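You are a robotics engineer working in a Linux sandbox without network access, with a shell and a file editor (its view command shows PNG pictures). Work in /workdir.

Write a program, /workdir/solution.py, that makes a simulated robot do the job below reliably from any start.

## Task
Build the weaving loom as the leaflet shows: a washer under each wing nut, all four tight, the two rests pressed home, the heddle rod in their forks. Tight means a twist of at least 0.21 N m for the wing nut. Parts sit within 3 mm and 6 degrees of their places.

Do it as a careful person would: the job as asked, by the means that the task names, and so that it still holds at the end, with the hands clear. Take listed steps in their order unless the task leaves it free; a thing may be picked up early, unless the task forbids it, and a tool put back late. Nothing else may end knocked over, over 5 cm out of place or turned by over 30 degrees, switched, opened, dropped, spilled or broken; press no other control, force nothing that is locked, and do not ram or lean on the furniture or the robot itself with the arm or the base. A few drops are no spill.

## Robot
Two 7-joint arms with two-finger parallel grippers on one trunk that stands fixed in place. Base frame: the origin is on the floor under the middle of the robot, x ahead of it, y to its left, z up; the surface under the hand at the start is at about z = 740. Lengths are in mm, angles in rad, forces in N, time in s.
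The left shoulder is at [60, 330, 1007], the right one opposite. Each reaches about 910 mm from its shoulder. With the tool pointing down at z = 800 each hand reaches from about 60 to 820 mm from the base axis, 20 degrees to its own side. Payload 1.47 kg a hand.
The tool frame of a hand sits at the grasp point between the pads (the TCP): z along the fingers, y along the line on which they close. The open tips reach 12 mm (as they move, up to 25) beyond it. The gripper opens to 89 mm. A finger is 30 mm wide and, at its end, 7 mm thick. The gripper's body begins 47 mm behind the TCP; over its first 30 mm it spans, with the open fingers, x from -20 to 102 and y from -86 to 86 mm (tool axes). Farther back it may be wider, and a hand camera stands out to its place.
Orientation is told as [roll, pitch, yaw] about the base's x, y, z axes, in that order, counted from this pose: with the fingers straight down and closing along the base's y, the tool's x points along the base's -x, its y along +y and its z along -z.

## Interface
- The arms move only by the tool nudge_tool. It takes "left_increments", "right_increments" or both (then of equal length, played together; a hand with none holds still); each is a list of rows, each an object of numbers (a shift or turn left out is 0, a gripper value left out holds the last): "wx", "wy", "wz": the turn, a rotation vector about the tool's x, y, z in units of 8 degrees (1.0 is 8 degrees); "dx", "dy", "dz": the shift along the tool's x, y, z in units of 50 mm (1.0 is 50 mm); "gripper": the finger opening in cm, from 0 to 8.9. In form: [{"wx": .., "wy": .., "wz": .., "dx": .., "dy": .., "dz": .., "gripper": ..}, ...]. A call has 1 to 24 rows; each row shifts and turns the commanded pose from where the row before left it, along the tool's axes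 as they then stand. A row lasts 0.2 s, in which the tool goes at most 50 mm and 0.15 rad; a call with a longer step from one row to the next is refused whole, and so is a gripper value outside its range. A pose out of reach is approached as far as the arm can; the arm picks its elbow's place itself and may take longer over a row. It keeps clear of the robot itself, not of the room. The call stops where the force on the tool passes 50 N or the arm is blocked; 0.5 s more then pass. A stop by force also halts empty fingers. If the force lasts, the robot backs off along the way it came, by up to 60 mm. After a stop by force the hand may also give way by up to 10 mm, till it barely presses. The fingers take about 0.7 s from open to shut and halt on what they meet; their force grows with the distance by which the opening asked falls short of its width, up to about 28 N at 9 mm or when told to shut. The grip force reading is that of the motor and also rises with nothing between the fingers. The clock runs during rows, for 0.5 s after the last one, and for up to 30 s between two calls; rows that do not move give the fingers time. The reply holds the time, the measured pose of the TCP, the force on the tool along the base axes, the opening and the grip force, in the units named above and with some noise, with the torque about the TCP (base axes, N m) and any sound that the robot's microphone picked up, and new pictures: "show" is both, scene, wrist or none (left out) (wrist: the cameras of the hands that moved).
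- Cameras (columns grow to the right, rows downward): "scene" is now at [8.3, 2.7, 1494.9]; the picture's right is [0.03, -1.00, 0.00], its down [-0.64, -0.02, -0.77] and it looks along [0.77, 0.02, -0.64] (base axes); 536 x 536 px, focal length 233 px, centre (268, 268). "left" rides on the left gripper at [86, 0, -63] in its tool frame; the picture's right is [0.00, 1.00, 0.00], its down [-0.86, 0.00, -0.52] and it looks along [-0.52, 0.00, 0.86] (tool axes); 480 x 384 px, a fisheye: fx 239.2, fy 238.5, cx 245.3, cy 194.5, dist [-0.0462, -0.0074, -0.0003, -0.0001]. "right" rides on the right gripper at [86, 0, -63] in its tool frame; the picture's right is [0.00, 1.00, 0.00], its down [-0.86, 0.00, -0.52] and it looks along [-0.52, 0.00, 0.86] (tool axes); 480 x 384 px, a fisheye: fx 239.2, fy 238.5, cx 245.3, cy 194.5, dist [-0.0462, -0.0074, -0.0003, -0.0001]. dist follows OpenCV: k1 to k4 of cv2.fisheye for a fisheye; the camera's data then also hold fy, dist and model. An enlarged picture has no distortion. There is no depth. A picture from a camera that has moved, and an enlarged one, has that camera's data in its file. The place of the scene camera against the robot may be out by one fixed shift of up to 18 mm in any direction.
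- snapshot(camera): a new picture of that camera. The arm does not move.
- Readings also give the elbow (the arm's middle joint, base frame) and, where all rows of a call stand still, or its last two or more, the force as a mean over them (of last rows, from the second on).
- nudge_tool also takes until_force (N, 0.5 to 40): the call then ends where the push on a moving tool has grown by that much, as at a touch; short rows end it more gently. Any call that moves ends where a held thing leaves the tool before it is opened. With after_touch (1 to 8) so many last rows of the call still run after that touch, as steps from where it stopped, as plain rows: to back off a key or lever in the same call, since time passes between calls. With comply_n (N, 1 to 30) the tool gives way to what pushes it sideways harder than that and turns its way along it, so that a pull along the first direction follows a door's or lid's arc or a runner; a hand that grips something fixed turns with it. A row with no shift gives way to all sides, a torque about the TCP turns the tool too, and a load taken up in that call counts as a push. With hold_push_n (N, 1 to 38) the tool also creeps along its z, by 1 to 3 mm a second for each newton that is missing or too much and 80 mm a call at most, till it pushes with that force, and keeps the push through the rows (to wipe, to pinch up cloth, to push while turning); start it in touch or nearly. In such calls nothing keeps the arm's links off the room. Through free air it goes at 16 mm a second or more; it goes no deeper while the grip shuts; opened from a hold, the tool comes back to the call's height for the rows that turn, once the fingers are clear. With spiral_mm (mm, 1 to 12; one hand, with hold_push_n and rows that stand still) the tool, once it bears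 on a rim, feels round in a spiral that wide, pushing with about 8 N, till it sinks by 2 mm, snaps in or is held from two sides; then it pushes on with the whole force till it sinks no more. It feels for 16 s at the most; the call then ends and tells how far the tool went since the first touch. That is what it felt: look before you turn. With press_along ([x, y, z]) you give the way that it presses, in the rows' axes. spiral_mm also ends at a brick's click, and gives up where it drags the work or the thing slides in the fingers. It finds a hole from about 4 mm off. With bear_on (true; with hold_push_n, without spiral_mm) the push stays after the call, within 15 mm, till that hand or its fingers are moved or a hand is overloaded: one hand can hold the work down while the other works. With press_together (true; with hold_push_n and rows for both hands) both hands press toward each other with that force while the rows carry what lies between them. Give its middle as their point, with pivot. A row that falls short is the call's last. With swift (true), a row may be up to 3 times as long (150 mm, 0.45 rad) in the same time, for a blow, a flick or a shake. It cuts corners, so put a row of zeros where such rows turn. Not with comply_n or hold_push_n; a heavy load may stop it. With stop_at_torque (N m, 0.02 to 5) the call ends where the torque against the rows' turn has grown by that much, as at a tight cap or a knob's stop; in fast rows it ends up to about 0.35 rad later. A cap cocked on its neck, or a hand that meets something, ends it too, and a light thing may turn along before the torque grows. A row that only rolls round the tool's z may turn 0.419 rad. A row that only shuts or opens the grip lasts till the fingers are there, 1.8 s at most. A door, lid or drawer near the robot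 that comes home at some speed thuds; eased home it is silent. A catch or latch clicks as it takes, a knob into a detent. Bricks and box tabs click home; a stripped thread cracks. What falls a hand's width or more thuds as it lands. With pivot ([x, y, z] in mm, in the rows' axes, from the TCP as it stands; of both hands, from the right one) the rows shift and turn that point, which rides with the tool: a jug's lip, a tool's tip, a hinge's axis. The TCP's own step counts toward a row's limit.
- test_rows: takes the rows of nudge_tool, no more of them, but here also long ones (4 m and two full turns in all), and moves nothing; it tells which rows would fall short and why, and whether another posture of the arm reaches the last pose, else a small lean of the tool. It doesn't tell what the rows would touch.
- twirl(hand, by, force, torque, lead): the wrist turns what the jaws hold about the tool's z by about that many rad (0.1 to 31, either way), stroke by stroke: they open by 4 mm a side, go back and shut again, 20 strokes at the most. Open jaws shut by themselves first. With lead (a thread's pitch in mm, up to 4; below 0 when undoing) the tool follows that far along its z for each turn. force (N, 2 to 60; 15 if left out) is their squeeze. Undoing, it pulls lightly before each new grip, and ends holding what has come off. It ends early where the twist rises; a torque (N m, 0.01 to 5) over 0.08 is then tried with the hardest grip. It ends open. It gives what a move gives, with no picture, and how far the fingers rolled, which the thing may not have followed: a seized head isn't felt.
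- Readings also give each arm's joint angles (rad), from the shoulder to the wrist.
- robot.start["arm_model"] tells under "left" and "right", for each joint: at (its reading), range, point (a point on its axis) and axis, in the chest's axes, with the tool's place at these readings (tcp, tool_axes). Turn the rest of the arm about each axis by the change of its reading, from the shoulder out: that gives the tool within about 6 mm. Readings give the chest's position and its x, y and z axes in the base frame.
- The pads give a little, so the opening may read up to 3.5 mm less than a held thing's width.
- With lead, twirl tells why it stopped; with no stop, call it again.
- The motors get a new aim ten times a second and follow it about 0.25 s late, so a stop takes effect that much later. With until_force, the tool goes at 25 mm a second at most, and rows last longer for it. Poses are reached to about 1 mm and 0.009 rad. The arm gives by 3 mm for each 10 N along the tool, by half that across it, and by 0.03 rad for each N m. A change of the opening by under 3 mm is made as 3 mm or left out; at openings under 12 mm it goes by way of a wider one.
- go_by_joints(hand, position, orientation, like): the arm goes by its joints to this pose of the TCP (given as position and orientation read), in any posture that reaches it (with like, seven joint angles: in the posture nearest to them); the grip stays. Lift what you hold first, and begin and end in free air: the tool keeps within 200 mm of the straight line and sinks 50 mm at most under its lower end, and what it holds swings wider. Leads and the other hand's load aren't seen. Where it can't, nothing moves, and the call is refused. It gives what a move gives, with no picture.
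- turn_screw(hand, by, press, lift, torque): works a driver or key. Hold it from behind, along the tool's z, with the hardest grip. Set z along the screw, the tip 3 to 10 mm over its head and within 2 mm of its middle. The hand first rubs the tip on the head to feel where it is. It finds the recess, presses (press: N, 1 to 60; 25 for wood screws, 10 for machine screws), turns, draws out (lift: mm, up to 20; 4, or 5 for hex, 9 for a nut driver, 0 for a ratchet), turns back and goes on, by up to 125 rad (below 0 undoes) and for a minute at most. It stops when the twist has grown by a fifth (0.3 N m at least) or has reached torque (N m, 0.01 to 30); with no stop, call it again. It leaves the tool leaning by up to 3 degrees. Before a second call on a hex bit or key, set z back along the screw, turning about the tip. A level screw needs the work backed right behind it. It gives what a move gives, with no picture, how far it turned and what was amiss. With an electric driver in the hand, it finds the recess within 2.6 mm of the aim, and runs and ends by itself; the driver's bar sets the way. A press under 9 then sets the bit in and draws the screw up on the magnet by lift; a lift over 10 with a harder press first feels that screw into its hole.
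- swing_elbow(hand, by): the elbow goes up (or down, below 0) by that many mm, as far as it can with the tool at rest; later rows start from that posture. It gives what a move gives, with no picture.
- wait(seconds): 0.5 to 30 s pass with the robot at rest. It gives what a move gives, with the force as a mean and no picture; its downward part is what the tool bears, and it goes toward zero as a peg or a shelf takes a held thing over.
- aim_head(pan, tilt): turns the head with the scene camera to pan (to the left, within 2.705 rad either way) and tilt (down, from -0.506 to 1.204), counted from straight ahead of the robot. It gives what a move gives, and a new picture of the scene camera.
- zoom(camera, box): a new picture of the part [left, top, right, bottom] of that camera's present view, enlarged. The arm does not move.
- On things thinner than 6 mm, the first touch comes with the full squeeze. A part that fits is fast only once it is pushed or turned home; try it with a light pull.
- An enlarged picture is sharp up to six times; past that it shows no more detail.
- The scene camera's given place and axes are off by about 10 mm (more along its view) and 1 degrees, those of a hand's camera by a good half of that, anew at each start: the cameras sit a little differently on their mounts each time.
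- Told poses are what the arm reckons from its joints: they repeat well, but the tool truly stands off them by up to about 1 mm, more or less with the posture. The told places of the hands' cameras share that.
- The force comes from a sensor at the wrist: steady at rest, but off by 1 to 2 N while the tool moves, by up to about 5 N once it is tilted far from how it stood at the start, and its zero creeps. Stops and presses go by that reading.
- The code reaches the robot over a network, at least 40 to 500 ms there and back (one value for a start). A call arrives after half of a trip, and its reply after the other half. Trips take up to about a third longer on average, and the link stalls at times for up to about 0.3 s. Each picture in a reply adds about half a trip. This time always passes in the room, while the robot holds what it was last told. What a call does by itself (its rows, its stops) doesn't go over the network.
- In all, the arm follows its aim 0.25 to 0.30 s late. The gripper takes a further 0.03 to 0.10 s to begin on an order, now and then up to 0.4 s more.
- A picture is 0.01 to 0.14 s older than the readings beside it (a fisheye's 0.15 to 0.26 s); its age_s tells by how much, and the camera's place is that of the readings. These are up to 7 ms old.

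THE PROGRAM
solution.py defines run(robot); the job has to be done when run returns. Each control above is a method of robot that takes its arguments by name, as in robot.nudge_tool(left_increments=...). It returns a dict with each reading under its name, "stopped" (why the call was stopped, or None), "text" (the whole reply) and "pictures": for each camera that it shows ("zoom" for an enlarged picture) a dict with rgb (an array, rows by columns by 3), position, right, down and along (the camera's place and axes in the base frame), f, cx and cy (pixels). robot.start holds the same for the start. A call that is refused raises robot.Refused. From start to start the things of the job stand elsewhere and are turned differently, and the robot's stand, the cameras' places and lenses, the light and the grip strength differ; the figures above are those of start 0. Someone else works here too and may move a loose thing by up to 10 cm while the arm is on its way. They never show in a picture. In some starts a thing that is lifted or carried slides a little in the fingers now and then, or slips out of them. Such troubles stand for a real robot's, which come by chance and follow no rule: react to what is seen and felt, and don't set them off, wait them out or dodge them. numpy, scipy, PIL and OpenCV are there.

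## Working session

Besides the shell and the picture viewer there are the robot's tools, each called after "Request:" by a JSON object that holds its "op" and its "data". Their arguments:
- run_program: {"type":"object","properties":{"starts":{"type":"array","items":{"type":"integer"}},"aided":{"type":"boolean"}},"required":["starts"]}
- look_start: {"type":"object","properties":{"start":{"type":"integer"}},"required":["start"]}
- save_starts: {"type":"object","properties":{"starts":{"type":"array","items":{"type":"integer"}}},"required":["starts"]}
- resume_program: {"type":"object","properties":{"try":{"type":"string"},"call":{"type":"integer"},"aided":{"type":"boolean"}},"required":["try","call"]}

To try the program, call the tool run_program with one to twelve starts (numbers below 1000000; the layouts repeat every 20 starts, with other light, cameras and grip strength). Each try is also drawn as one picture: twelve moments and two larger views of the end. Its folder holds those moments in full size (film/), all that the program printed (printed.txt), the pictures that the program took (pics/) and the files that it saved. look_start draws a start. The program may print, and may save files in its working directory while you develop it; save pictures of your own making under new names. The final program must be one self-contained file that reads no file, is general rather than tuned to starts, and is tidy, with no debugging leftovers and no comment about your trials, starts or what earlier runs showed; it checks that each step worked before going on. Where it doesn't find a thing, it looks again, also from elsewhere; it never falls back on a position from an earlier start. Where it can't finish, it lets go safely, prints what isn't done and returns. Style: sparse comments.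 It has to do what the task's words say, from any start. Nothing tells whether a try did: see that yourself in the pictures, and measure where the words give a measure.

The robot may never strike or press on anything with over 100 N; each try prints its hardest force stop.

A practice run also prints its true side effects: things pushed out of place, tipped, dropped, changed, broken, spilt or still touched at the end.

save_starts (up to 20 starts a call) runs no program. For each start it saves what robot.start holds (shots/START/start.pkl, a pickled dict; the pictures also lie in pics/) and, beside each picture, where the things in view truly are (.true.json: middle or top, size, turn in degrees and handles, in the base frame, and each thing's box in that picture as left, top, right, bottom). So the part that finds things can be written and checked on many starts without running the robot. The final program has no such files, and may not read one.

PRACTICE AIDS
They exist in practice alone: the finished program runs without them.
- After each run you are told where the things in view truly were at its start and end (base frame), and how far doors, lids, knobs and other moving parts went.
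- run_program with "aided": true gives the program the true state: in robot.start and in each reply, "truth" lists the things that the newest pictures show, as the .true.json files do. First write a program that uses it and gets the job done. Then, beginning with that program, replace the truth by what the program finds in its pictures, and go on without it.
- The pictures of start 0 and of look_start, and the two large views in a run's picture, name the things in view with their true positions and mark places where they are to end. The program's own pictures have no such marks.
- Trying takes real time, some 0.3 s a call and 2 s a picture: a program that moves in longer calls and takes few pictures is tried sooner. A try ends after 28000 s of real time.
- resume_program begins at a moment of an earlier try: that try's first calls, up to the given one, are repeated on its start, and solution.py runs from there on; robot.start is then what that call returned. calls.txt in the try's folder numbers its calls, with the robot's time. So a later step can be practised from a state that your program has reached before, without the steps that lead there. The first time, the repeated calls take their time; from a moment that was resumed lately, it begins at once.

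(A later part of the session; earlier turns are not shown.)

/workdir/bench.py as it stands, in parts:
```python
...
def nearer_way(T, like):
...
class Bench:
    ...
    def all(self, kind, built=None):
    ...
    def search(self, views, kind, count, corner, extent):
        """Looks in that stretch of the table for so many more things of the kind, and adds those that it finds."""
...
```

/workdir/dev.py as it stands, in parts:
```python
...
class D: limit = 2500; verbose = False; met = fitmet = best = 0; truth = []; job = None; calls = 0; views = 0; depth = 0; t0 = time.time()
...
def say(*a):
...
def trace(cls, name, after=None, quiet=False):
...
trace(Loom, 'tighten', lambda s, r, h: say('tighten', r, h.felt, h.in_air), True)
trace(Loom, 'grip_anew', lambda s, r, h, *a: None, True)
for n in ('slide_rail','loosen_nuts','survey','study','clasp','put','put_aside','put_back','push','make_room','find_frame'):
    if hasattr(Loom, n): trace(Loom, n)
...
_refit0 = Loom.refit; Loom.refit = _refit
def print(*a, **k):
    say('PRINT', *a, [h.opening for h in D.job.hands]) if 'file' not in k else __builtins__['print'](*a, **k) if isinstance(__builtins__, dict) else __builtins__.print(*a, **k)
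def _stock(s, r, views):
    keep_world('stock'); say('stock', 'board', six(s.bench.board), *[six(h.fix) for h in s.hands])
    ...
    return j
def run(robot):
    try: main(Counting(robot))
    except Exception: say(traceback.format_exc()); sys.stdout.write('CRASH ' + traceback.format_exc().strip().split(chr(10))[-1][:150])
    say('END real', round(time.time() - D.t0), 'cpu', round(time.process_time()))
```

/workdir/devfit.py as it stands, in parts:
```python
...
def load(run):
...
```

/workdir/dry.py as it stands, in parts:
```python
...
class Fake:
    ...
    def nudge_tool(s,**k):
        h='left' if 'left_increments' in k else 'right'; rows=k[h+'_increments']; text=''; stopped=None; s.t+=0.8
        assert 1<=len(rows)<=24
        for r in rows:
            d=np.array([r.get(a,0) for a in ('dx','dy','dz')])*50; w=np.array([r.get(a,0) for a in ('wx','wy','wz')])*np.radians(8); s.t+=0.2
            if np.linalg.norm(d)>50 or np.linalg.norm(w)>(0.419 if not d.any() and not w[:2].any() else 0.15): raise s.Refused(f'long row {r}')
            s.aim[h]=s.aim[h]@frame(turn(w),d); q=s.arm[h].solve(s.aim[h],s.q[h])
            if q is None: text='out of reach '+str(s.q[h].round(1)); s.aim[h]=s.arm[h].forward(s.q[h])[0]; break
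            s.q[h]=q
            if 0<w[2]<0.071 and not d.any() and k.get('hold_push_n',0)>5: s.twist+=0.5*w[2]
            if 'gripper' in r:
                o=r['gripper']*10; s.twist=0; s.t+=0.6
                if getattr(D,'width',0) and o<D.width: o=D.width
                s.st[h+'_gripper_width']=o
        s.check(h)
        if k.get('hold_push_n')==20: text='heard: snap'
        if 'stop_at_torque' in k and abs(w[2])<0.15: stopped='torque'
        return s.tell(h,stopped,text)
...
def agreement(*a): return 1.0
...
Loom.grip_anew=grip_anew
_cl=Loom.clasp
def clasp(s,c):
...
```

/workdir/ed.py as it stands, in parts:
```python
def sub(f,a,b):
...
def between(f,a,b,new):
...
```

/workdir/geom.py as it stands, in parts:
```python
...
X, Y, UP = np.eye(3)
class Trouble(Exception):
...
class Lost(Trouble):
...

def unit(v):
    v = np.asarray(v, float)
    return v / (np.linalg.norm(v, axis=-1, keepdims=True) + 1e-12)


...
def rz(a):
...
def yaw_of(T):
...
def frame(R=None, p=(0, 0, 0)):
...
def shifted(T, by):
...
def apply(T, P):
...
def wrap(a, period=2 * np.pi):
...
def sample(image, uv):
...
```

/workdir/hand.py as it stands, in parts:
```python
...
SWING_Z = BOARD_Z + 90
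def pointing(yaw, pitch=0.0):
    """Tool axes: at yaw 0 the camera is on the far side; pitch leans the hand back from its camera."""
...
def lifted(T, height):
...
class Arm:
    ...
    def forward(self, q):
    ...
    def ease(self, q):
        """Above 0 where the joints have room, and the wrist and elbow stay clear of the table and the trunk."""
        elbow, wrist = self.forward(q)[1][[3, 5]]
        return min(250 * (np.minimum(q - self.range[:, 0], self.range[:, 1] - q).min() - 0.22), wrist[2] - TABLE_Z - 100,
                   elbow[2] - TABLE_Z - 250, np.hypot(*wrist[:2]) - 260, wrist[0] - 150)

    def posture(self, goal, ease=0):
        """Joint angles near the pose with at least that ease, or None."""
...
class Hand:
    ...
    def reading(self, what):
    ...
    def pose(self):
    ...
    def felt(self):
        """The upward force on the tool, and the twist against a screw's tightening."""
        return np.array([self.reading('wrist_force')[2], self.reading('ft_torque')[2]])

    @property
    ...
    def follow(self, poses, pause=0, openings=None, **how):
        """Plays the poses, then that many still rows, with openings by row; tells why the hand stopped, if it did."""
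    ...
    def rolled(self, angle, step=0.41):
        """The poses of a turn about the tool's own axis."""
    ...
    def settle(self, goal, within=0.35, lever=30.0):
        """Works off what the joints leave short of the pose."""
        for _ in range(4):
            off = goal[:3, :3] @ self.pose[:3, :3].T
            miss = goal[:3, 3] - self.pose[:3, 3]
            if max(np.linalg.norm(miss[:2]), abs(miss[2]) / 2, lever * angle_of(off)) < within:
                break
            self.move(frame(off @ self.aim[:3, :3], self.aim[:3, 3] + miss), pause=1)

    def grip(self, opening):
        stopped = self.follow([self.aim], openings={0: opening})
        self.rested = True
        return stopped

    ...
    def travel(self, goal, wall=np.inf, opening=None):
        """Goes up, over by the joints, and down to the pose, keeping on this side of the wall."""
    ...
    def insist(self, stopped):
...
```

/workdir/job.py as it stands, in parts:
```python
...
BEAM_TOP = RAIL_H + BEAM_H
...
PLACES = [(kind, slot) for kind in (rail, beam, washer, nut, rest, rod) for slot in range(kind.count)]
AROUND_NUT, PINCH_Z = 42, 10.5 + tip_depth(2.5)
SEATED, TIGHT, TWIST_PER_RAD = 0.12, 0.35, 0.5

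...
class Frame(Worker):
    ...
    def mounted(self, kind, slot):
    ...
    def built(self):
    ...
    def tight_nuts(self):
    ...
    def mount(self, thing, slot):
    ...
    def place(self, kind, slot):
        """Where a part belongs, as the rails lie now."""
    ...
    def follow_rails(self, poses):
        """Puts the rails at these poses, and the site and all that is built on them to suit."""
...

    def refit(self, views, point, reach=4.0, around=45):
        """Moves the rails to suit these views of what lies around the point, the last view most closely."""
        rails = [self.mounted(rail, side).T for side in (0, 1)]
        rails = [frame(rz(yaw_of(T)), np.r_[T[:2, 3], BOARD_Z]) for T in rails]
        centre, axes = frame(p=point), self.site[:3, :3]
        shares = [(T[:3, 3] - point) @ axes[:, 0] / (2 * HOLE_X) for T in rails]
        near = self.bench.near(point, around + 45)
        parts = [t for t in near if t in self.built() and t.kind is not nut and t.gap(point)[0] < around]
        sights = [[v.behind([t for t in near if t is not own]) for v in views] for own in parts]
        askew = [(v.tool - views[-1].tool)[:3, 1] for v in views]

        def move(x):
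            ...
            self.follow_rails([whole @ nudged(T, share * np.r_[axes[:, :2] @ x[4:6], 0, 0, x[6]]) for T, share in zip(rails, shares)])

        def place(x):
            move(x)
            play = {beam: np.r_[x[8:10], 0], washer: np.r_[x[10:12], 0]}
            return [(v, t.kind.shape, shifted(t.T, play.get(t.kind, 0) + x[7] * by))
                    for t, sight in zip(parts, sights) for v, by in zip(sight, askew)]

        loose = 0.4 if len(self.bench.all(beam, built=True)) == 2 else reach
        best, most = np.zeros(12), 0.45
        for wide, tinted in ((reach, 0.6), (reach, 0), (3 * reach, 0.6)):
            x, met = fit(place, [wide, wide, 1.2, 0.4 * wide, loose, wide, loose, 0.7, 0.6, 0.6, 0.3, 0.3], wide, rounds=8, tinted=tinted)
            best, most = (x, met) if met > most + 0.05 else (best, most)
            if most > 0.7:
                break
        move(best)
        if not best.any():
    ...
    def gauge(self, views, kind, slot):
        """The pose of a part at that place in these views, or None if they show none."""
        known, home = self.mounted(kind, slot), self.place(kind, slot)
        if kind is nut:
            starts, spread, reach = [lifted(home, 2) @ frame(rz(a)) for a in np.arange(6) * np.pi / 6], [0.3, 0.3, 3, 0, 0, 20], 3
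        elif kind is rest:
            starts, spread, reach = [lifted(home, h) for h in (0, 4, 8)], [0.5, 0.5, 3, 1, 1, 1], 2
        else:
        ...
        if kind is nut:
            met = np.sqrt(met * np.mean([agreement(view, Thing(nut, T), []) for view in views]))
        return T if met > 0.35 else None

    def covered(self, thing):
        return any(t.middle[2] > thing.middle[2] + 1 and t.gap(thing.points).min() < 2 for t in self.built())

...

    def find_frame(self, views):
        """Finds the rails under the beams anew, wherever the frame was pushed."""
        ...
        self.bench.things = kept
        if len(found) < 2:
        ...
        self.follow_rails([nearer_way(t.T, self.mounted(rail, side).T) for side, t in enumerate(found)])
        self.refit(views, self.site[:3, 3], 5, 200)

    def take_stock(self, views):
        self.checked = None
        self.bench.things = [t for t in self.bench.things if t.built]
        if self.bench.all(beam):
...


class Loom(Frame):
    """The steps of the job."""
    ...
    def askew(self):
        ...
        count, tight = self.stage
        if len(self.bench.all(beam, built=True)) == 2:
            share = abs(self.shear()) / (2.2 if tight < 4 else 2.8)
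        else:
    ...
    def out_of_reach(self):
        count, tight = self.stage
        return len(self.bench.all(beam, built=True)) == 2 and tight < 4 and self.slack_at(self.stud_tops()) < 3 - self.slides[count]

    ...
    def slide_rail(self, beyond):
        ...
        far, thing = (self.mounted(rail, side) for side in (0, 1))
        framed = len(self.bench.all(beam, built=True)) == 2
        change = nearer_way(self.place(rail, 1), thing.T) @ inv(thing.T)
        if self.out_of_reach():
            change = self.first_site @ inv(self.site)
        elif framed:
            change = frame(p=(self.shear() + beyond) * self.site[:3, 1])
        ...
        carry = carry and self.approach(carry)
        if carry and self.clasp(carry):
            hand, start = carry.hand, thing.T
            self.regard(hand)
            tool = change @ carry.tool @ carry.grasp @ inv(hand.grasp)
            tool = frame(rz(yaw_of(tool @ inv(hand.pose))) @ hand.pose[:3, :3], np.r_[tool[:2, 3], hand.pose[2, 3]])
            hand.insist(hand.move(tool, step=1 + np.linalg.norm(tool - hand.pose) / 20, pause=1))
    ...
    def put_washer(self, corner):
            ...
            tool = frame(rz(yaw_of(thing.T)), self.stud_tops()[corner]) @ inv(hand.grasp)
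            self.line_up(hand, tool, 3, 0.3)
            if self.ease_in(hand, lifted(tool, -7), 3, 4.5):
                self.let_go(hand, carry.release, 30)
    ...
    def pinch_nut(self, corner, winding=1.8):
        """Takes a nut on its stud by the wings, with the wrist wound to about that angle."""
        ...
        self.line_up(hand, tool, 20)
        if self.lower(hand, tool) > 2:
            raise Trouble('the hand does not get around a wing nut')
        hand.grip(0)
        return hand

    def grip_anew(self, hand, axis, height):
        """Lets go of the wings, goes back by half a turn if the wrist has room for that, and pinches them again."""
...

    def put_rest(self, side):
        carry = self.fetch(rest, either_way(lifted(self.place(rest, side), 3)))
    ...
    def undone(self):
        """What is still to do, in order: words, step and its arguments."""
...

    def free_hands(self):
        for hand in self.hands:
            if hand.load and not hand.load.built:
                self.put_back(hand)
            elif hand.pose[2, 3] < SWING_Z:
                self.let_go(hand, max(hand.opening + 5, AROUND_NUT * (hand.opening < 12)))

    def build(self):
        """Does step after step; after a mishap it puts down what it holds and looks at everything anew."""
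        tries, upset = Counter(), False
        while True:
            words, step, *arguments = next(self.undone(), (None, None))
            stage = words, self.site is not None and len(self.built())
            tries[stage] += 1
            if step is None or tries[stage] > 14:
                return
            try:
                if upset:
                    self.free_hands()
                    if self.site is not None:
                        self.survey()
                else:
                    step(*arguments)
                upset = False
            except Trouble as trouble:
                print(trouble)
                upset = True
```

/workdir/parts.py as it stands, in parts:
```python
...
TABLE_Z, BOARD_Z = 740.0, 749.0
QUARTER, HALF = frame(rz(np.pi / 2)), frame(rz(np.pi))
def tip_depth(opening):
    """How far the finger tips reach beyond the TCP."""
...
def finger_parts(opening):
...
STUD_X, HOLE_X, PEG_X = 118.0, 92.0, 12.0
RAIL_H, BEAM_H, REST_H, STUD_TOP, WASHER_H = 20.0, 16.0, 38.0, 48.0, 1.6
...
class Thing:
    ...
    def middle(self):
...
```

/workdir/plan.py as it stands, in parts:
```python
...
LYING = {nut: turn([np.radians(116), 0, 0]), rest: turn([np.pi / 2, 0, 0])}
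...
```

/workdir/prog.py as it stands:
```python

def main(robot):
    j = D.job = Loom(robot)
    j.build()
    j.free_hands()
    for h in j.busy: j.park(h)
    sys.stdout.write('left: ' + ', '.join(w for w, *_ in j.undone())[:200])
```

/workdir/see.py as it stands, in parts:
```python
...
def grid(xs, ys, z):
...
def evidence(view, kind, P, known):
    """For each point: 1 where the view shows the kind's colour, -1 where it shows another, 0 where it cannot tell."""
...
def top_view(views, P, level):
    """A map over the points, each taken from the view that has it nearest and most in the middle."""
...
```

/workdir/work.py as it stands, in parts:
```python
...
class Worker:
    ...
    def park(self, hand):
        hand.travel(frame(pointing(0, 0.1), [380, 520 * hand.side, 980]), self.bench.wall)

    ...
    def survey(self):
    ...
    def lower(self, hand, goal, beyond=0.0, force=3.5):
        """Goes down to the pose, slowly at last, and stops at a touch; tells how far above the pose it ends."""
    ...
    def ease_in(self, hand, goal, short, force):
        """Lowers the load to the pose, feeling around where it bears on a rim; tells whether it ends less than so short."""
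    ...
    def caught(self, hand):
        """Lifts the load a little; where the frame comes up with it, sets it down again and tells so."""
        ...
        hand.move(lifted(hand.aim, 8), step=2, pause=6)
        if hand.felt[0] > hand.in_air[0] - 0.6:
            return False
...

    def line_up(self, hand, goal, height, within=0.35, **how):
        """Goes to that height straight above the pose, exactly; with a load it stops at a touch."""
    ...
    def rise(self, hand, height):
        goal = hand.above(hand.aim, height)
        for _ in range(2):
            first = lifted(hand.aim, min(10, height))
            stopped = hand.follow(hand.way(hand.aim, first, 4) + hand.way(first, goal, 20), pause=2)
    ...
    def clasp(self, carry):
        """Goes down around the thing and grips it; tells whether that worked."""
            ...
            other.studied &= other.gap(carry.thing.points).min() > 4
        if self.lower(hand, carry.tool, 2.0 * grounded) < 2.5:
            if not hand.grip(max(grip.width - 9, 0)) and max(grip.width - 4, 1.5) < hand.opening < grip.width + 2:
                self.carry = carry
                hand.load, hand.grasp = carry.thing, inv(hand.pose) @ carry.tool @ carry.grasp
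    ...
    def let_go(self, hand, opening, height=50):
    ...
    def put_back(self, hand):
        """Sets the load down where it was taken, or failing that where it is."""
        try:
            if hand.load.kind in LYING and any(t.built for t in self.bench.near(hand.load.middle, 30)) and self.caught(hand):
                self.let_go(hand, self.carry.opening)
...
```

```bash
cd /workdir; grep -B4 "no way there" runs/024_start161/dev.log runs/026_start235/dev.log | grep "put \|first_carry\|no way\|clasp" | sed -E 's/ +/ /g' | cut -c1-170; sed -n '641,649p' runs/026_start235/calls.txt | cut -c1-200
cat > tmp/t1.py <<'E'
import sys; sys.path.insert(0,'/workdir')
from job import *
import pickle
d=pickle.load(open('runs/026_start235/state_606.pkl','rb')); st=d['state']
arm=Arm(st['arm_model']['left'],st['chest position'])
for yaw in np.arange(12)*np.pi/6:
    for p in (1.29,-1.29):
        T=frame(pointing(yaw,p),[322,-86,765]); q=arm.posture(T)
        if q is not None: print(round(np.degrees(yaw)),p,q.round(1),arm.forward(q)[1][[3,5]].round().tolist(), round(arm.ease(q)), np.degrees(np.arcsin(T[2,0])).round())
E
python3 tmp/t1.py
```

```text
runs/024_start161/dev.log- 428.2 #286 put <[ 564. -120. 797.] left c2.2 w32+9 p0/r-0->p74 [321. -85. 745.]>
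runs/024_start161/dev.log: 440.7 #294 PRINT it found no way there; nothing moved
runs/026_start235/dev.log- 955.2 #640 put <[ 506. -156. 796.] left c2.3 w32+9 p-0/r-0->p74 [322. -86. 745.]>
runs/026_start235/dev.log: 966.7 #648 PRINT it found no way there; nothing moved [31.9, 88.7]
runs/026_start235/dev.log-1336.1 #907 put <[ 508. -155. 798.] left c2.5 w32+9 p0/r-5->p67 [323. -85. 744.]>
runs/026_start235/dev.log:1347.5 #915 PRINT it found no way there; nothing moved [31.9, 88.7]
641 956.5 s nudge_tool
642 958.7 s go_by_joints
643 960.8 s go_by_joints
644 963.0 s go_by_joints
645 964.1 s nudge_tool
646 966.7 s go_by_joints
647 970.6 s go_by_joints
648 972.0 s nudge_tool
649 972.8 s nudge_tool
0 -1.29 [0.5 1.3 0.3 1.  0.5 1.9 0.7] [[312.0, 176.0, 1046.0], [543.0, -39.0, 891.0]] 51 -74.0
30 -1.29 [0.3 1.  0.4 1.7 0.8 1.4 0.6] [[313.0, 241.0, 1137.0], [491.0, 62.0, 893.0]] 53 -74.0
60 1.29 [ 1.7  1.3 -0.5  1.2 -0.3  1.8  2.4] [[53.0, 36.0, 1053.0], [166.0, -252.0, 886.0]] 16 74.0
60 -1.29 [0.2 0.7 0.4 2.1 1.3 1.1 0.4] [[287.0, 273.0, 1192.0], [407.0, 116.0, 901.0]] 61 -74.0
90 -1.29 [0.3 0.6 0.4 2.4 2.1 1.  0. ] [[250.0, 260.0, 1225.0], [321.0, 130.0, 906.0]] 66 -74.0
180 1.29 [ 0.3  1.4  0.8  1.   0.1  1.8 -2.3] [[336.0, 219.0, 1017.0], [546.0, -27.0, 879.0]] 27 74.0
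210 1.29 [-0.2  1.3  1.   1.7  0.1  1.1 -2.1] [[354.0, 359.0, 1045.0], [485.0, 85.0, 869.0]] 29 74.0
240 1.29 [-0.4  1.1  1.   2.2  0.8  0.6 -2.5] [[330.0, 388.0, 1119.0], [394.0, 127.0, 893.0]] 53 74.0
240 -1.29 [ 1.4  1.2 -0.   1.1 -0.7  1.9 -0.6] [[112.0, 43.0, 1068.0], [177.0, -255.0, 895.0]] 27 -74.0
```

```bash
cd /workdir; for r in 227 237; do grep -B2 -A3 "left the tool" runs/026_start$r/dev.log | grep -v TRUTH | sed -E 's/ +/ /g; s/\[ /[/g' | cut -c1-200 | head -22; echo ====; done
```

```text
1168.8 #860 PRINT a wing nut has slipped out of the hand [0.0, 88.5]
1168.8 #860 survey
1169.5 #861 ! go_by_joints stopped (left hand): the held thing left the tool; the commanded pose is now the measured one | stopped (left hand): the held thing left the tool; the commanded pose is now 
1169.5 #861 PRINT the left hand was stopped: stopped (left hand): the held thing left the tool; the commanded pose is now the measured one [0.0, 88.5]
1173.1 #863 END real 4461 cpu 216
====
 88.5 #62 PRINT a rail has slipped out of the hand [22.9, 88.8]
 88.5 #62 survey
 89.5 #63 ! go_by_joints stopped (left hand): the held thing left the tool; the commanded pose is now the measured one | stopped (left hand): the held thing left the tool; the commanded pose is now th
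 89.5 #63 PRINT the left hand was stopped: stopped (left hand): the held thing left the tool; the commanded pose is now the measured one [22.9, 88.8]
 89.5 #63 survey
 106.4 #87 stock board [639.79 70.87 749. -0. -0. 0.06] [4.88 0.39 -5.21 -0.21 1.89 0.69] [2.87 -0.37 -1.66 -0.48 0.61 -0.47]
 106.4 #87 <rail [453.4 101.3 738.1] yaw 159.0 tilt 3.3> False
====
```

```bash
cd /workdir; cat > tmp/t2.py <<'E'
import re,glob,numpy as np
np.set_printoptions(precision=1,suppress=True)
v=lambda s:np.array(s.split(),float)
for f in sorted(glob.glob('runs/026_*/dev.log')):
    prev=None
    for l in open(f):
        m=re.search(r'hold_push_n=(\d+) ?(stop_at\S*)? *\[([^\]]*)\] aim \[([^\]]*)\] w ([\d.]+) F \[([^\]]*)\] M (-?[\d.]+)',l)
        if not m: continue
        P=int(m[1])
        if P==10 and prev==4:
            p,a,F=v(m[3]),v(m[4]),v(m[6]); out=[]
            for s in (330,-330):
                r=p[:2]-[60,s]; d=np.linalg.norm(r); r/=d; t=np.array([-r[1],r[0]])
                out.append(f'd{d:.0f} drift {-a[:2]@r:.1f}/{-a[:2]@t:.1f} F {F[:2]@r:.1f}/{F[:2]@t:.1f}')
            print(f[14:17],p[:2].round(),F[2],'|',' | '.join(out))
        prev=P
E
python3 tmp/t2.py
```

```text
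223 [726. 346.] 9.5 | d666 drift 1.8/0.3 F -2.7/0.6 | d949 drift 1.5/-1.1 F -1.5/2.3
223 [726. 346.] 9.7 | d666 drift 1.4/0.1 F -2.7/-0.0 | d949 drift 1.1/-0.9 F -2.0/1.9
223 [729. 346.] 10.2 | d669 drift 1.5/0.2 F -4.0/-0.1 | d951 drift 1.2/-0.9 F -3.0/2.7
226 [681. 220.] 9.2 | d630 drift 1.4/0.1 F -4.4/0.8 | d830 drift 1.0/-1.0 F -2.1/4.0
226 [686. 222.] 11.3 | d635 drift 1.4/0.2 F -4.7/0.2 | d834 drift 1.1/-0.9 F -2.8/3.8
228 [682. 170.] 10.2 | d642 drift 1.5/0.5 F -4.8/-0.4 | d798 drift 1.3/-0.9 F -3.2/3.6
228 [687. 171.] 10.7 | d647 drift 1.8/0.9 F -4.7/-0.6 | d802 drift 1.8/-0.9 F -3.3/3.4
228 [660. -63.] 11.0 | d717 drift 0.1/0.2 F -4.0/-5.5 | d657 drift 0.2/0.0 F -6.8/0.4
228 [538. 207.] 9.6 | d494 drift 0.5/0.1 F -5.7/-0.3 | d719 drift 0.3/-0.4 F -2.9/4.9
228 [471. -16.] 8.7 | d537 drift 0.1/0.1 F -6.7/-0.6 | d517 drift 0.1/-0.1 F -2.1/6.4
232 [678. 217.] 9.6 | d628 drift 1.7/-0.1 F -3.8/-0.1 | d826 drift 1.0/-1.4 F -2.4/3.0
232 [682. 219.] 10.1 | d631 drift 1.2/0.3 F -3.9/0.1 | d830 drift 1.0/-0.7 F -2.3/3.1
235 [681. 315.] 10.2 | d621 drift 1.4/0.7 F -5.0/0.9 | d895 drift 1.5/-0.5 F -2.7/4.3
235 [687. 314.] 11.2 | d627 drift 1.5/0.3 F -5.4/-0.1 | d898 drift 1.3/-0.9 F -3.8/3.9
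235 [694. 313.] 10.3 | d634 drift 2.0/0.3 F -3.7/-0.7 | d903 drift 1.5/-1.3 F -3.0/2.2
235 [700. 314.] 10.8 | d641 drift 2.2/0.5 F -4.4/-0.4 | d908 drift 1.8/-1.3 F -3.3/2.9
235 [708.  77.] 9.6 | d696 drift 0.2/-0.7 F -4.6/-0.6 | d765 drift -0.5/-0.5 F -3.2/3.3
235 [545. 326.] 9.9 | d485 drift 0.6/0.5 F -5.0/0.7 | d815 drift 0.8/-0.2 F -2.4/4.4
235 [520.  90.] 9.9 | d518 drift 0.0/0.1 F -0.8/-5.2 | d623 drift 0.1/0.0 F -5.2/-1.1
237 [679. 218.] 9.7 | d629 drift 1.3/0.3 F -3.4/0.9 | d827 drift 1.0/-0.8 F -1.4/3.2
238 [722. 352.] 10.2 | d662 drift 1.5/-0.1 F -4.3/-0.1 | d950 drift 1.0/-1.1 F -3.1/2.9
238 [721. 116.] 10.0 | d695 drift 0.9/0.2 F -5.5/1.1 | d798 drift 0.7/-0.6 F -2.5/5.0
238 [547. 359.] 8.5 | d488 drift 1.0/0.7 F -2.8/0.4 | d843 drift 1.2/-0.4 F -1.5/2.4
238 [521. 123.] 8.9 | d506 drift 0.0/0.0 F -4.7/-0.3 | d646 drift 0.0/0.0 F -1.9/4.3
```

```bash
cd /workdir; cat > tmp/e1.py <<'E'
import sys; sys.path.insert(0,'/workdir')
from ed import *
# hand
sub('hand.py','''        """The upward force on the tool, and the twist against a screw's tightening."""
        return np.array([self.reading('wrist_force')[2], self.reading('ft_torque')[2]])
''','''        """The force on the tool, and the twist against a screw's tightening."""
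        return np.r_[self.reading('wrist_force'), self.reading('ft_torque')[2]]

    @property
    def borne(self):
        return self.felt - self.in_air
''')
sub('hand.py','''elbow[2] - TABLE_Z - 250, np.hypot(*wrist[:2]) - 260, wrist[0] - 150)''','''elbow[2] - TABLE_Z - 250, np.hypot(*elbow[:2]) - 220, np.hypot(*wrist[:2]) - 260, wrist[0] - 150)''')
sub('hand.py','''    def grip(self, opening):''','''    def bear(self, push, roll=0.0):
        """Turns the tool by that angle and works toward a push of that force, straight down and with none aside."""
        outward = unit((self.pose[:3, 3] - self.arm.shoulder) * [1, 1, 0])
        give = np.diag([0.25, 0.25, 0.3]) + 0.17 * (np.outer(outward, UP) + np.outer(UP, outward))
        for _ in range(9):
            miss = self.borne[:3] - push * UP
            if not roll and np.abs(miss).max() < 1.5 + push / 12:
                break
            shift = give @ miss / max(1, np.abs(miss).max() / 14)
            self.insist(self.move(shifted(self.aim, shift) @ frame(rz(roll)), step=2.5, pause=3))
            roll = 0.0

    def grip(self, opening):''')
# work
sub('work.py','if hand.felt[0] > hand.in_air[0] - 0.6:','if hand.borne[2] > -0.6:')
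sub('work.py','''    def line_up(self''','''    def snagged(self, hand):
        """Whether the load hangs on what is built."""
        near = self.bench.near(hand.load.middle, 30, [self.bench.holders])
        return hand.load.kind in LYING and any(t.built for t in near) and self.caught(hand)

    def line_up(self''')
sub('work.py','''        for _ in range(2):
            first = lifted''','''        for _ in range(4):
            first = lifted''')
sub('work.py','''        if self.lower(hand, carry.tool, 2.0 * grounded) < 2.5:
            if not hand.grip(max(grip.width - 9, 0)) and max(grip.width - 4, 1.5) < hand.opening < grip.width + 2:
''','''        height = self.lower(hand, carry.tool, 2.0 * grounded)
        if height < 2.5:
            if grounded and height < 0.5:
                hand.shift(1.5 * UP, pause=1)
            hand.grip(max(grip.width - 9, 0))
            if max(grip.width - 4, 1.5) < hand.opening < grip.width + 2:
''')
sub('work.py','''            if hand.load.kind in LYING and any(t.built for t in self.bench.near(hand.load.middle, 30)) and self.caught(hand):''','''            if self.snagged(hand):''')
sub('work.py','''            if carry and self.clasp(carry):
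                self.rise''','''            if carry and self.clasp(carry):
                if self.snagged(carry.hand):
                    self.let_go(carry.hand, carry.opening)
                    raise Lost(f'a {kind.name} is fast on the frame')
                self.rise''')
sub('work.py','''        hand.travel(frame(pointing(0, 0.1), [380, 520 * hand.side, 980]), self.bench.wall)''','''        hand.travel(frame(pointing(0, 0.1), [380, 520 * hand.side, 980]), self.bench.wall if self.bench else np.inf)''')
# job
sub('job.py','SEATED, TIGHT, TWIST_PER_RAD = 0.12, 0.35, 0.5','SEATED, TIGHT, TWIST_PER_RAD, HOLD_DOWN = 0.11, 0.35, 0.5, 26')
sub('job.py','''    def refit(self, views, point, reach=4.0, around=45):
        """Moves the rails to suit these views of what lies around the point, the last view most closely."""
''','''    def framed(self):
        return len(self.bench.all(beam, built=True)) == 2

    def layout(self):
        """The middle and the yaw of the two rails, and how far the near one lies to the left of the far one."""
        far, near = (self.mounted(rail, side).T for side in (0, 1))
        yaw = np.mean([wrap(yaw_of(T) - np.pi / 2, np.pi) for T in (far, near)])
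        return np.r_[(far + near)[:2, 3] / 2, yaw, (near - far)[:3, 3] @ rz(yaw) @ Y]

    def lay_out(self, x, y, yaw, shear):
        poses = [frame(rz(yaw), [x, y, BOARD_Z]) @ frame(p=[s * HOLE_X, -s * shear / 2, 0]) @ QUARTER for s in (1, -1)]
        self.follow_rails([nearer_way(T, self.mounted(rail, side).T) for side, T in enumerate(poses)])

    def locate(self, views):
        """Finds the frame by its colours, wherever it was pushed."""
        best, rng, layers = self.layout(), np.random.default_rng(0), []
        corner, across = best[:2] - 320, np.linspace(-1, 1, 4)
        on_rails = [(s * HOLE_X + 15 * u, v) for s in (1, -1) for u in across for v in np.linspace(-95, 95, 11)]
        on_beams = [(u, (STUD_X, -STUD_X)[t.slot] + 14 * v) for t in self.bench.all(beam, built=True)
                    for u in np.linspace(-109, 109, 11) for v in across]
        for kind, points, z in ((rail, on_rails, 0), (rail, on_rails, RAIL_H), (beam, on_beams, RAIL_H), (beam, on_beams, BEAM_TOP)):
            P = grid(*(np.arange(c, c + 640, 2.0) for c in corner), BOARD_Z + z)
            layers.append((top_view(views, P, lambda view, Q: evidence(view, kind, Q, [])), *np.transpose(points)))

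        def scores(trials):
            x, y, yaw, shear = trials.T[..., None]
            found = []
            for level, u, v in layers:
                at = x + 1j * y + np.exp(1j * yaw) * (u + 1j * (v - shear * u / (2 * HOLE_X)))
                found.append(sample(level, (np.stack([at.imag, at.real], -1) - corner[::-1]) / 2))
            return np.hstack(found).mean(1)

        for width in (60, 60, 60, 25, 25, 10, 10, 4, 4, 1.5):
            trials = np.vstack([best, best + rng.normal(size=(1500, 4)) * [width, width, width / 250, min(width, 5)]])
            best = trials[scores(trials).argmax()]
        if scores(best[None])[0] < 0.25:
            raise Lost('the frame is not in sight')
        self.lay_out(*best)

    def refit(self, views, point, reach=4.0, around=45):
        """Moves the rails to suit these views of what lies around the point, the last view most closely."""
        if self.framed():
            self.lay_out(*self.layout())
''')
sub('job.py','loose = 0.4 if len(self.bench.all(beam, built=True)) == 2 else reach','loose = 0.4 if self.framed() else reach')
sub('job.py','''            starts, spread, reach = [lifted(home, 2) @ frame(rz(a)) for a in np.arange(6) * np.pi / 6], [0.3, 0.3, 3, 0, 0, 20], 3
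''','''            starts, spread, reach = [lifted(home, h) @ frame(rz(k * np.pi / 6)) for h in (1.5, 6) for k in range(6)], [0.3, 0.3, 3, 0, 0, 20], 3
''')
sub('job.py','''            met = np.sqrt(met * np.mean([agreement(view, Thing(nut, T), []) for view in views]))''','''            met = np.sqrt(met * max(agreement(view, Thing(nut, T), []) for view in views))''')
sub('job.py','''        return any(t.middle[2] > thing.middle[2] + 1 and t.gap(thing.points).min() < 2 for t in self.built())''','''        under_nut = thing.kind is washer and self.mounted(nut, thing.slot)
        return under_nut or any(t.middle[2] > thing.middle[2] + 1 and t.gap(thing.points).min() < 2 for t in self.built())''')
between('job.py','    def find_frame(self','    def take_stock','')
sub('job.py','''            try:
                self.refit(views, self.site[:3, 3], 5, 200)
            except Lost:
                self.find_frame(views)
''','''            self.locate(views)
            self.refit(views, self.site[:3, 3], 4, 200)
''')
sub('job.py','''        if len(self.bench.all(beam, built=True)) == 2:
            share''','''        if self.framed():
            share''')
sub('job.py','return len(self.bench.all(beam, built=True)) == 2 and tight < 4','return self.framed() and tight < 4')
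sub('job.py','''        framed = len(self.bench.all(beam, built=True)) == 2
''','')
sub('job.py','elif framed:','elif self.framed():')
sub('job.py','            if framed:','            if self.framed():')
sub('job.py','''            self.line_up(hand, tool, 3, 0.3)
            if self.ease_in(hand, lifted(tool, -7), 3, 4.5):''','''            depth = min(apply(tool, np.vstack(finger_parts(hand.opening)))[:, 2].min() - BOARD_Z - BEAM_TOP - 1, 7)
            if depth < 3.3:
                raise Trouble('a washer has slid in the fingers')
            self.line_up(hand, tool, 3, 0.3)
            if self.ease_in(hand, lifted(tool, -depth), max(depth - 4, 1.2), 4.5):''')
between('job.py','    def grip_anew(self','    def put_rest','''    def grip_anew(self, hand, place):
        """Lets go of the wings, goes back by half a turn if the wrist has room for that, and pinches them again.

        Tells how much higher than at that place it had to grip to stay clear of the hub.
        """
        hand.aim = hand.pose
        back = frame(rz(yaw_of(hand.pose)) @ np.diag([1, -1, -1]), place)
        poses = [back @ frame(rz(-np.pi * k / 8)) for k in range(1 + 8 * (hand.winding < -0.3))]
        hand.insist(hand.follow([hand.aim] + poses, pause=2, openings={0: AROUND_NUT}))
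        hand.in_air = hand.felt
        for raised in (0, 2, 4):
            hand.follow([shifted(hand.aim, place + raised * UP - hand.pose[:3, 3])], pause=2, openings={2: 0})
            if 1.5 < hand.opening < 4:
                return raised
            hand.grip(AROUND_NUT)
        raise Lost('the wings of a nut are not between the fingers')

    def screw_on(self, corner, hand=None):
        """Runs a nut down by half turns until it bears on the washer, and then tightens it."""
        hand = hand or self.pinch_nut(corner)
        thing, seat = self.mounted(nut, corner), self.place(nut, corner)[:3, 3]
        gap = min(thing.T[2, 3] - seat[2], 5.5)
        for _ in range(26):
            start = hand.winding
            stopped = hand.follow(hand.rolled(min(start + 2.8, np.pi), 0.41 if gap > 2 else 0.135), hold_push_n=4, stop_at_torque=SEATED)
            gap = max(gap - (start - hand.winding) / 6, 0)
            thing.T = frame(rz(yaw_of(hand.pose)), seat + gap * UP)
            self.mount(thing, corner)
            gap += self.grip_anew(hand, seat + (gap + PINCH_Z) * UP) / 2
            if stopped and self.tighten(hand):
                thing.T, thing.fast = frame(rz(yaw_of(hand.pose)), seat), True
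                self.mount(thing, corner)
                return self.let_go(hand, AROUND_NUT, 30)
        raise Trouble('a wing nut does not get tight')

    def tighten(self, hand):
        """Turns the pinched nut on in short steps while pressing the frame to the board; tells whether it got tight."""
        start, twist, step = hand.winding, 0.0, 0.14
        hand.bear(HOLD_DOWN)
        while twist < TIGHT and hand.winding - step > -2.8 and start - hand.winding < (0.8 if twist < 0.1 else 1.6):
            hand.bear(HOLD_DOWN, step)
            twist = hand.borne[3]
            step = np.clip((TIGHT + 0.04 - twist) / TWIST_PER_RAD, 0.1, 0.35)
        hand.bear(2, -0.02)
        return twist >= TIGHT

    def loosen_nuts(self):
        self.checked = None
        for thing in self.tight_nuts():
            hand = self.pinch_nut(thing.slot, 0.3)
            thing.fast = False
            for push, roll in ((HOLD_DOWN, 0), (HOLD_DOWN, -0.5), (HOLD_DOWN, -0.8), (2, 0)):
                hand.bear(push, roll)
            self.let_go(hand, AROUND_NUT, 30)

''')
sub('job.py','PINCH_Z = 42, 10.5 + tip_depth(2.5)','PINCH_Z = 42, 11 + tip_depth(2.5)')
sub('job.py','''        if self.lower(hand, tool) > 2:
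            raise Trouble('the hand does not get around a wing nut')
        hand.grip(0)
''','''        if self.lower(hand, tool) > 2:
            raise Trouble('the hand does not get around a wing nut')
        hand.in_air = hand.felt
        hand.grip(0)
''')
between('job.py','    def free_hands','','''    def free_hands(self):
        for hand in self.hands:
            if hand.load and not hand.load.built:
                self.put_back(hand)
            elif hand.opening < 85:
                hand.load = None
                hand.grip(max(hand.opening + 5, AROUND_NUT * (hand.opening < 12)))
            if hand.pose[2, 3] < SWING_Z:
                self.rise(hand, 50)

    def build(self):
        """Does step after step; after a mishap it puts down what it holds and looks at everything anew."""
        tries, upset = Counter(), False
        while True:
            words, step, *arguments = next(self.undone(), (None, None))
            stage = words, upset, self.site is not None and len(self.built())
            tries[stage] += 1
            if step is None or tries[stage] > 12:
                return
            try:
                if upset:
                    self.free_hands()
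                    if self.site is not None:
                        self.survey()
                else:
                    step(*arguments)
                upset = False
            except MISHAPS as trouble:
                print(trouble)
                upset = True

    def withdraw(self):
        for _ in range(3):
            try:
                self.free_hands()
                for hand in self.busy:
                    self.park(hand)
                return
            except MISHAPS as trouble:
                print(trouble)


def run(robot):
    loom = Loom(robot)
    loom.build()
    loom.withdraw()
    left = [words for words, *_ in loom.undone()]
    print('Not done: ' + ', '.join(left) if left else 'The loom is built.')
''')
sub('geom.py','''def unit(v):''','''MISHAPS = Trouble, ValueError, IndexError, cv2.error


def unit(v):''')
sub('dev.py',"'make_room','find_frame'):","'make_room'):")
sub('dev.py',"trace(Loom, 'grip_anew', lambda s, r, h, *a: None, True)","""trace(Loom, 'grip_anew', lambda s, r, h, p: say('regrip', r, (h.pose[:3,3]-p).round(1), h.opening) if r or D.verbose or np.abs(h.pose[:3,3]-p).max() > 1.2 else None, True)
trace(Hand, 'bear', lambda h, r, *a: say('bear', *map(brief, a), h.pose[:3,3].round(1), h.borne.round(2), 'w', h.opening), True)
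_locate0 = Loom.locate
def _locate(s, views):
    before = s.layout()
    try: _locate0(s, views)
    finally: say('locate', f'v{D.views-len(views)}', ((s.layout() - before) * [1, 1, 57.3, 1]).round(1))
Loom.locate = _locate""")
sub('dev.py',"def print(*a, **k):\n","def print(*a, **k):\n    if a and isinstance(a[0], Exception) and not isinstance(a[0], Trouble): say('BUG', traceback.format_exc())\n")
sub('dev.py','''def run(robot):
    try''','''_run0 = run
_init0 = Loom.__init__
def _init(s, robot): _init0(s, robot); D.job = s
Loom.__init__ = _init
def run(robot):
    try''')
open('prog.py','w').write('''
def main(robot):
    _run0(robot)
    sys.stdout.write('left: ' + ', '.join(w for w, *_ in D.job.undone())[:200])
''')
# fake robot
sub('dry.py',"if 0<w[2]<0.071 and not d.any() and k.get('hold_push_n',0)>5: s.twist+=0.5*w[2]","if getattr(D,'bearing',0): s.twist+=0.5*w[2]")
sub('dry.py',"_cl=Loom.clasp","""_be=Hand.bear
def bear(s,*a):
    D.bearing=1; s.in_air[2]=-a[0]
    try: return _be(s,*a)
    finally: D.bearing=0; s.in_air[2]=0
Hand.bear=bear
_cl=Loom.clasp""")
E
python3 tmp/e1.py && ./mk.sh && timeout 500 python3 dry.py "[10,15,1]"; grep -c bear tmp/dry/10.log; grep "BUG\|PRINT" tmp/dry/1[05].log | head; cat t_refit.py | head -30; cat devview.py
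```

```text
left: 
10: t 1178 cpu 46 jumps 98 clasp:21 pushed:1 PRINT:1left: 
15: t 1138 cpu 27 jumps 90 clasp:20 PRINT:1left: 
1: t 1175 cpu 46 jumps 96 clasp:20 pushed:1 PRINT:120
tmp/dry/10.log:1177.5 #0 PRINT The loom is built. [89.0, 69.0]
tmp/dry/15.log:1137.7 #0 PRINT The loom is built. [89.0, 69.0]
from devview import *
from t_sight import sightings
import job,glob,time,re
from job import *
np.set_printoptions(precision=1,suppress=True,linewidth=200)
M=[0]
_f=job.fit
def f(*a,**k):
    r=_f(*a,**k); M.append(round(r[1],2)); return r
job.fit=f
def loom_of(world):
    j=Loom.__new__(Loom); j.bench=b=bench_of(world); j.site=np.eye(4)
    for t,(k,T,bu) in zip(b.things,world): t.built=bool(bu)
    for k,t in enumerate(sorted(b.all(rail,built=True),key=lambda t:-t.middle[0])): t.slot=k
    for t in j.built():
        if t.kind is not rail: j.mount(t,min(range(t.kind.count),key=lambda s:np.linalg.norm((j.place(t.kind,s)-t.T)[:3,3])))
    j.follow_rails([j.mounted(rail,s).T for s in (0,1)]); return j
B=[0]
_g=Bench.fit
def g(*a,**k):
    r=_g(*a,**k); B.append(r[1]); return r
Bench.fit=g
def gm(j,views,kind,slot):
    B[:]=[0]; T=j.gauge(views,kind,slot); return T,round(max(B),2)
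if __name__=='__main__':
  for run in sorted(glob.glob('runs/021_*')):
    V,W=views_of(run); out=[]
    for i,low,met in sightings(run)[:7]:
        if abs(V[i]['time']-V[i+1]['time'])<1.5: continue
        j=loom_of(V[i]['world']); c=np.linalg.norm(j.stud_tops()-V[i]['tool'][:3,3],axis=1).argmin(); top=j.stud_tops()[c]; views=[getview(V[i]),getview(V[i+1])]
from devfit import *
from plan import *
import sys
KINDS={k.name:k for k in (rail,beam,rod,washer,nut,rest,holders)}
def getview(d):
    d=dict(d); d['rgb']=cv2.imdecode(d['jpg'],1); return unkeep(d)
def views_of(run):
    L=load(run); return {d['id']:d for d in L if d['tag']=='view'},[d for d in L if d['tag']=='world']
def bench_of(world):
    b=Bench.__new__(Bench); b.things=[Thing(KINDS[k],T,bu) for k,T,bu in world]; b.holders=b.things[0]; return b
def show(run,ids,name='tmp/v.png',nc=3,size=420,overlay=True):
    V,W=views_of(run); ims=[]
    for i in ids:
        v=getview(V[i]); after=[w for w in W if w['id']>i]; world=after[0]['world'] if after else V[i]['world']
        b=bench_of(world)
        im=v.rgb.copy()
        if overlay:
            for t in b.things:
                if v.inside(v.project(t.points)).any() and apply(inv(v.T),t.points)[:,2].min()>5:
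                    for q,o in zip(*edge_points(v.behind([u for u in b.things if u is not t and u.gap(t.middle)[0]<200]),t.kind.shape,t.T,7)[3:6:2]):
                        cv2.circle(im,tuple(int(a) for a in q.round()),1,(255,0,0) if o else (0,255,0),-1)
        im=cv2.resize(im,(size,size*im.shape[0]//im.shape[1]),interpolation=cv2.INTER_AREA); cv2.putText(im,str(i),(4,18),0,0.6,(255,255,0),2); ims.append(im)
    tile(ims,nc,name)
if __name__=='__main__':
    show('runs/'+sys.argv[1],eval(sys.argv[2]),nc=int(sys.argv[3]) if len(sys.argv)>3 else 3,size=int(sys.argv[4]) if len(sys.argv)>4 else 420,overlay=len(sys.argv)<6)
```

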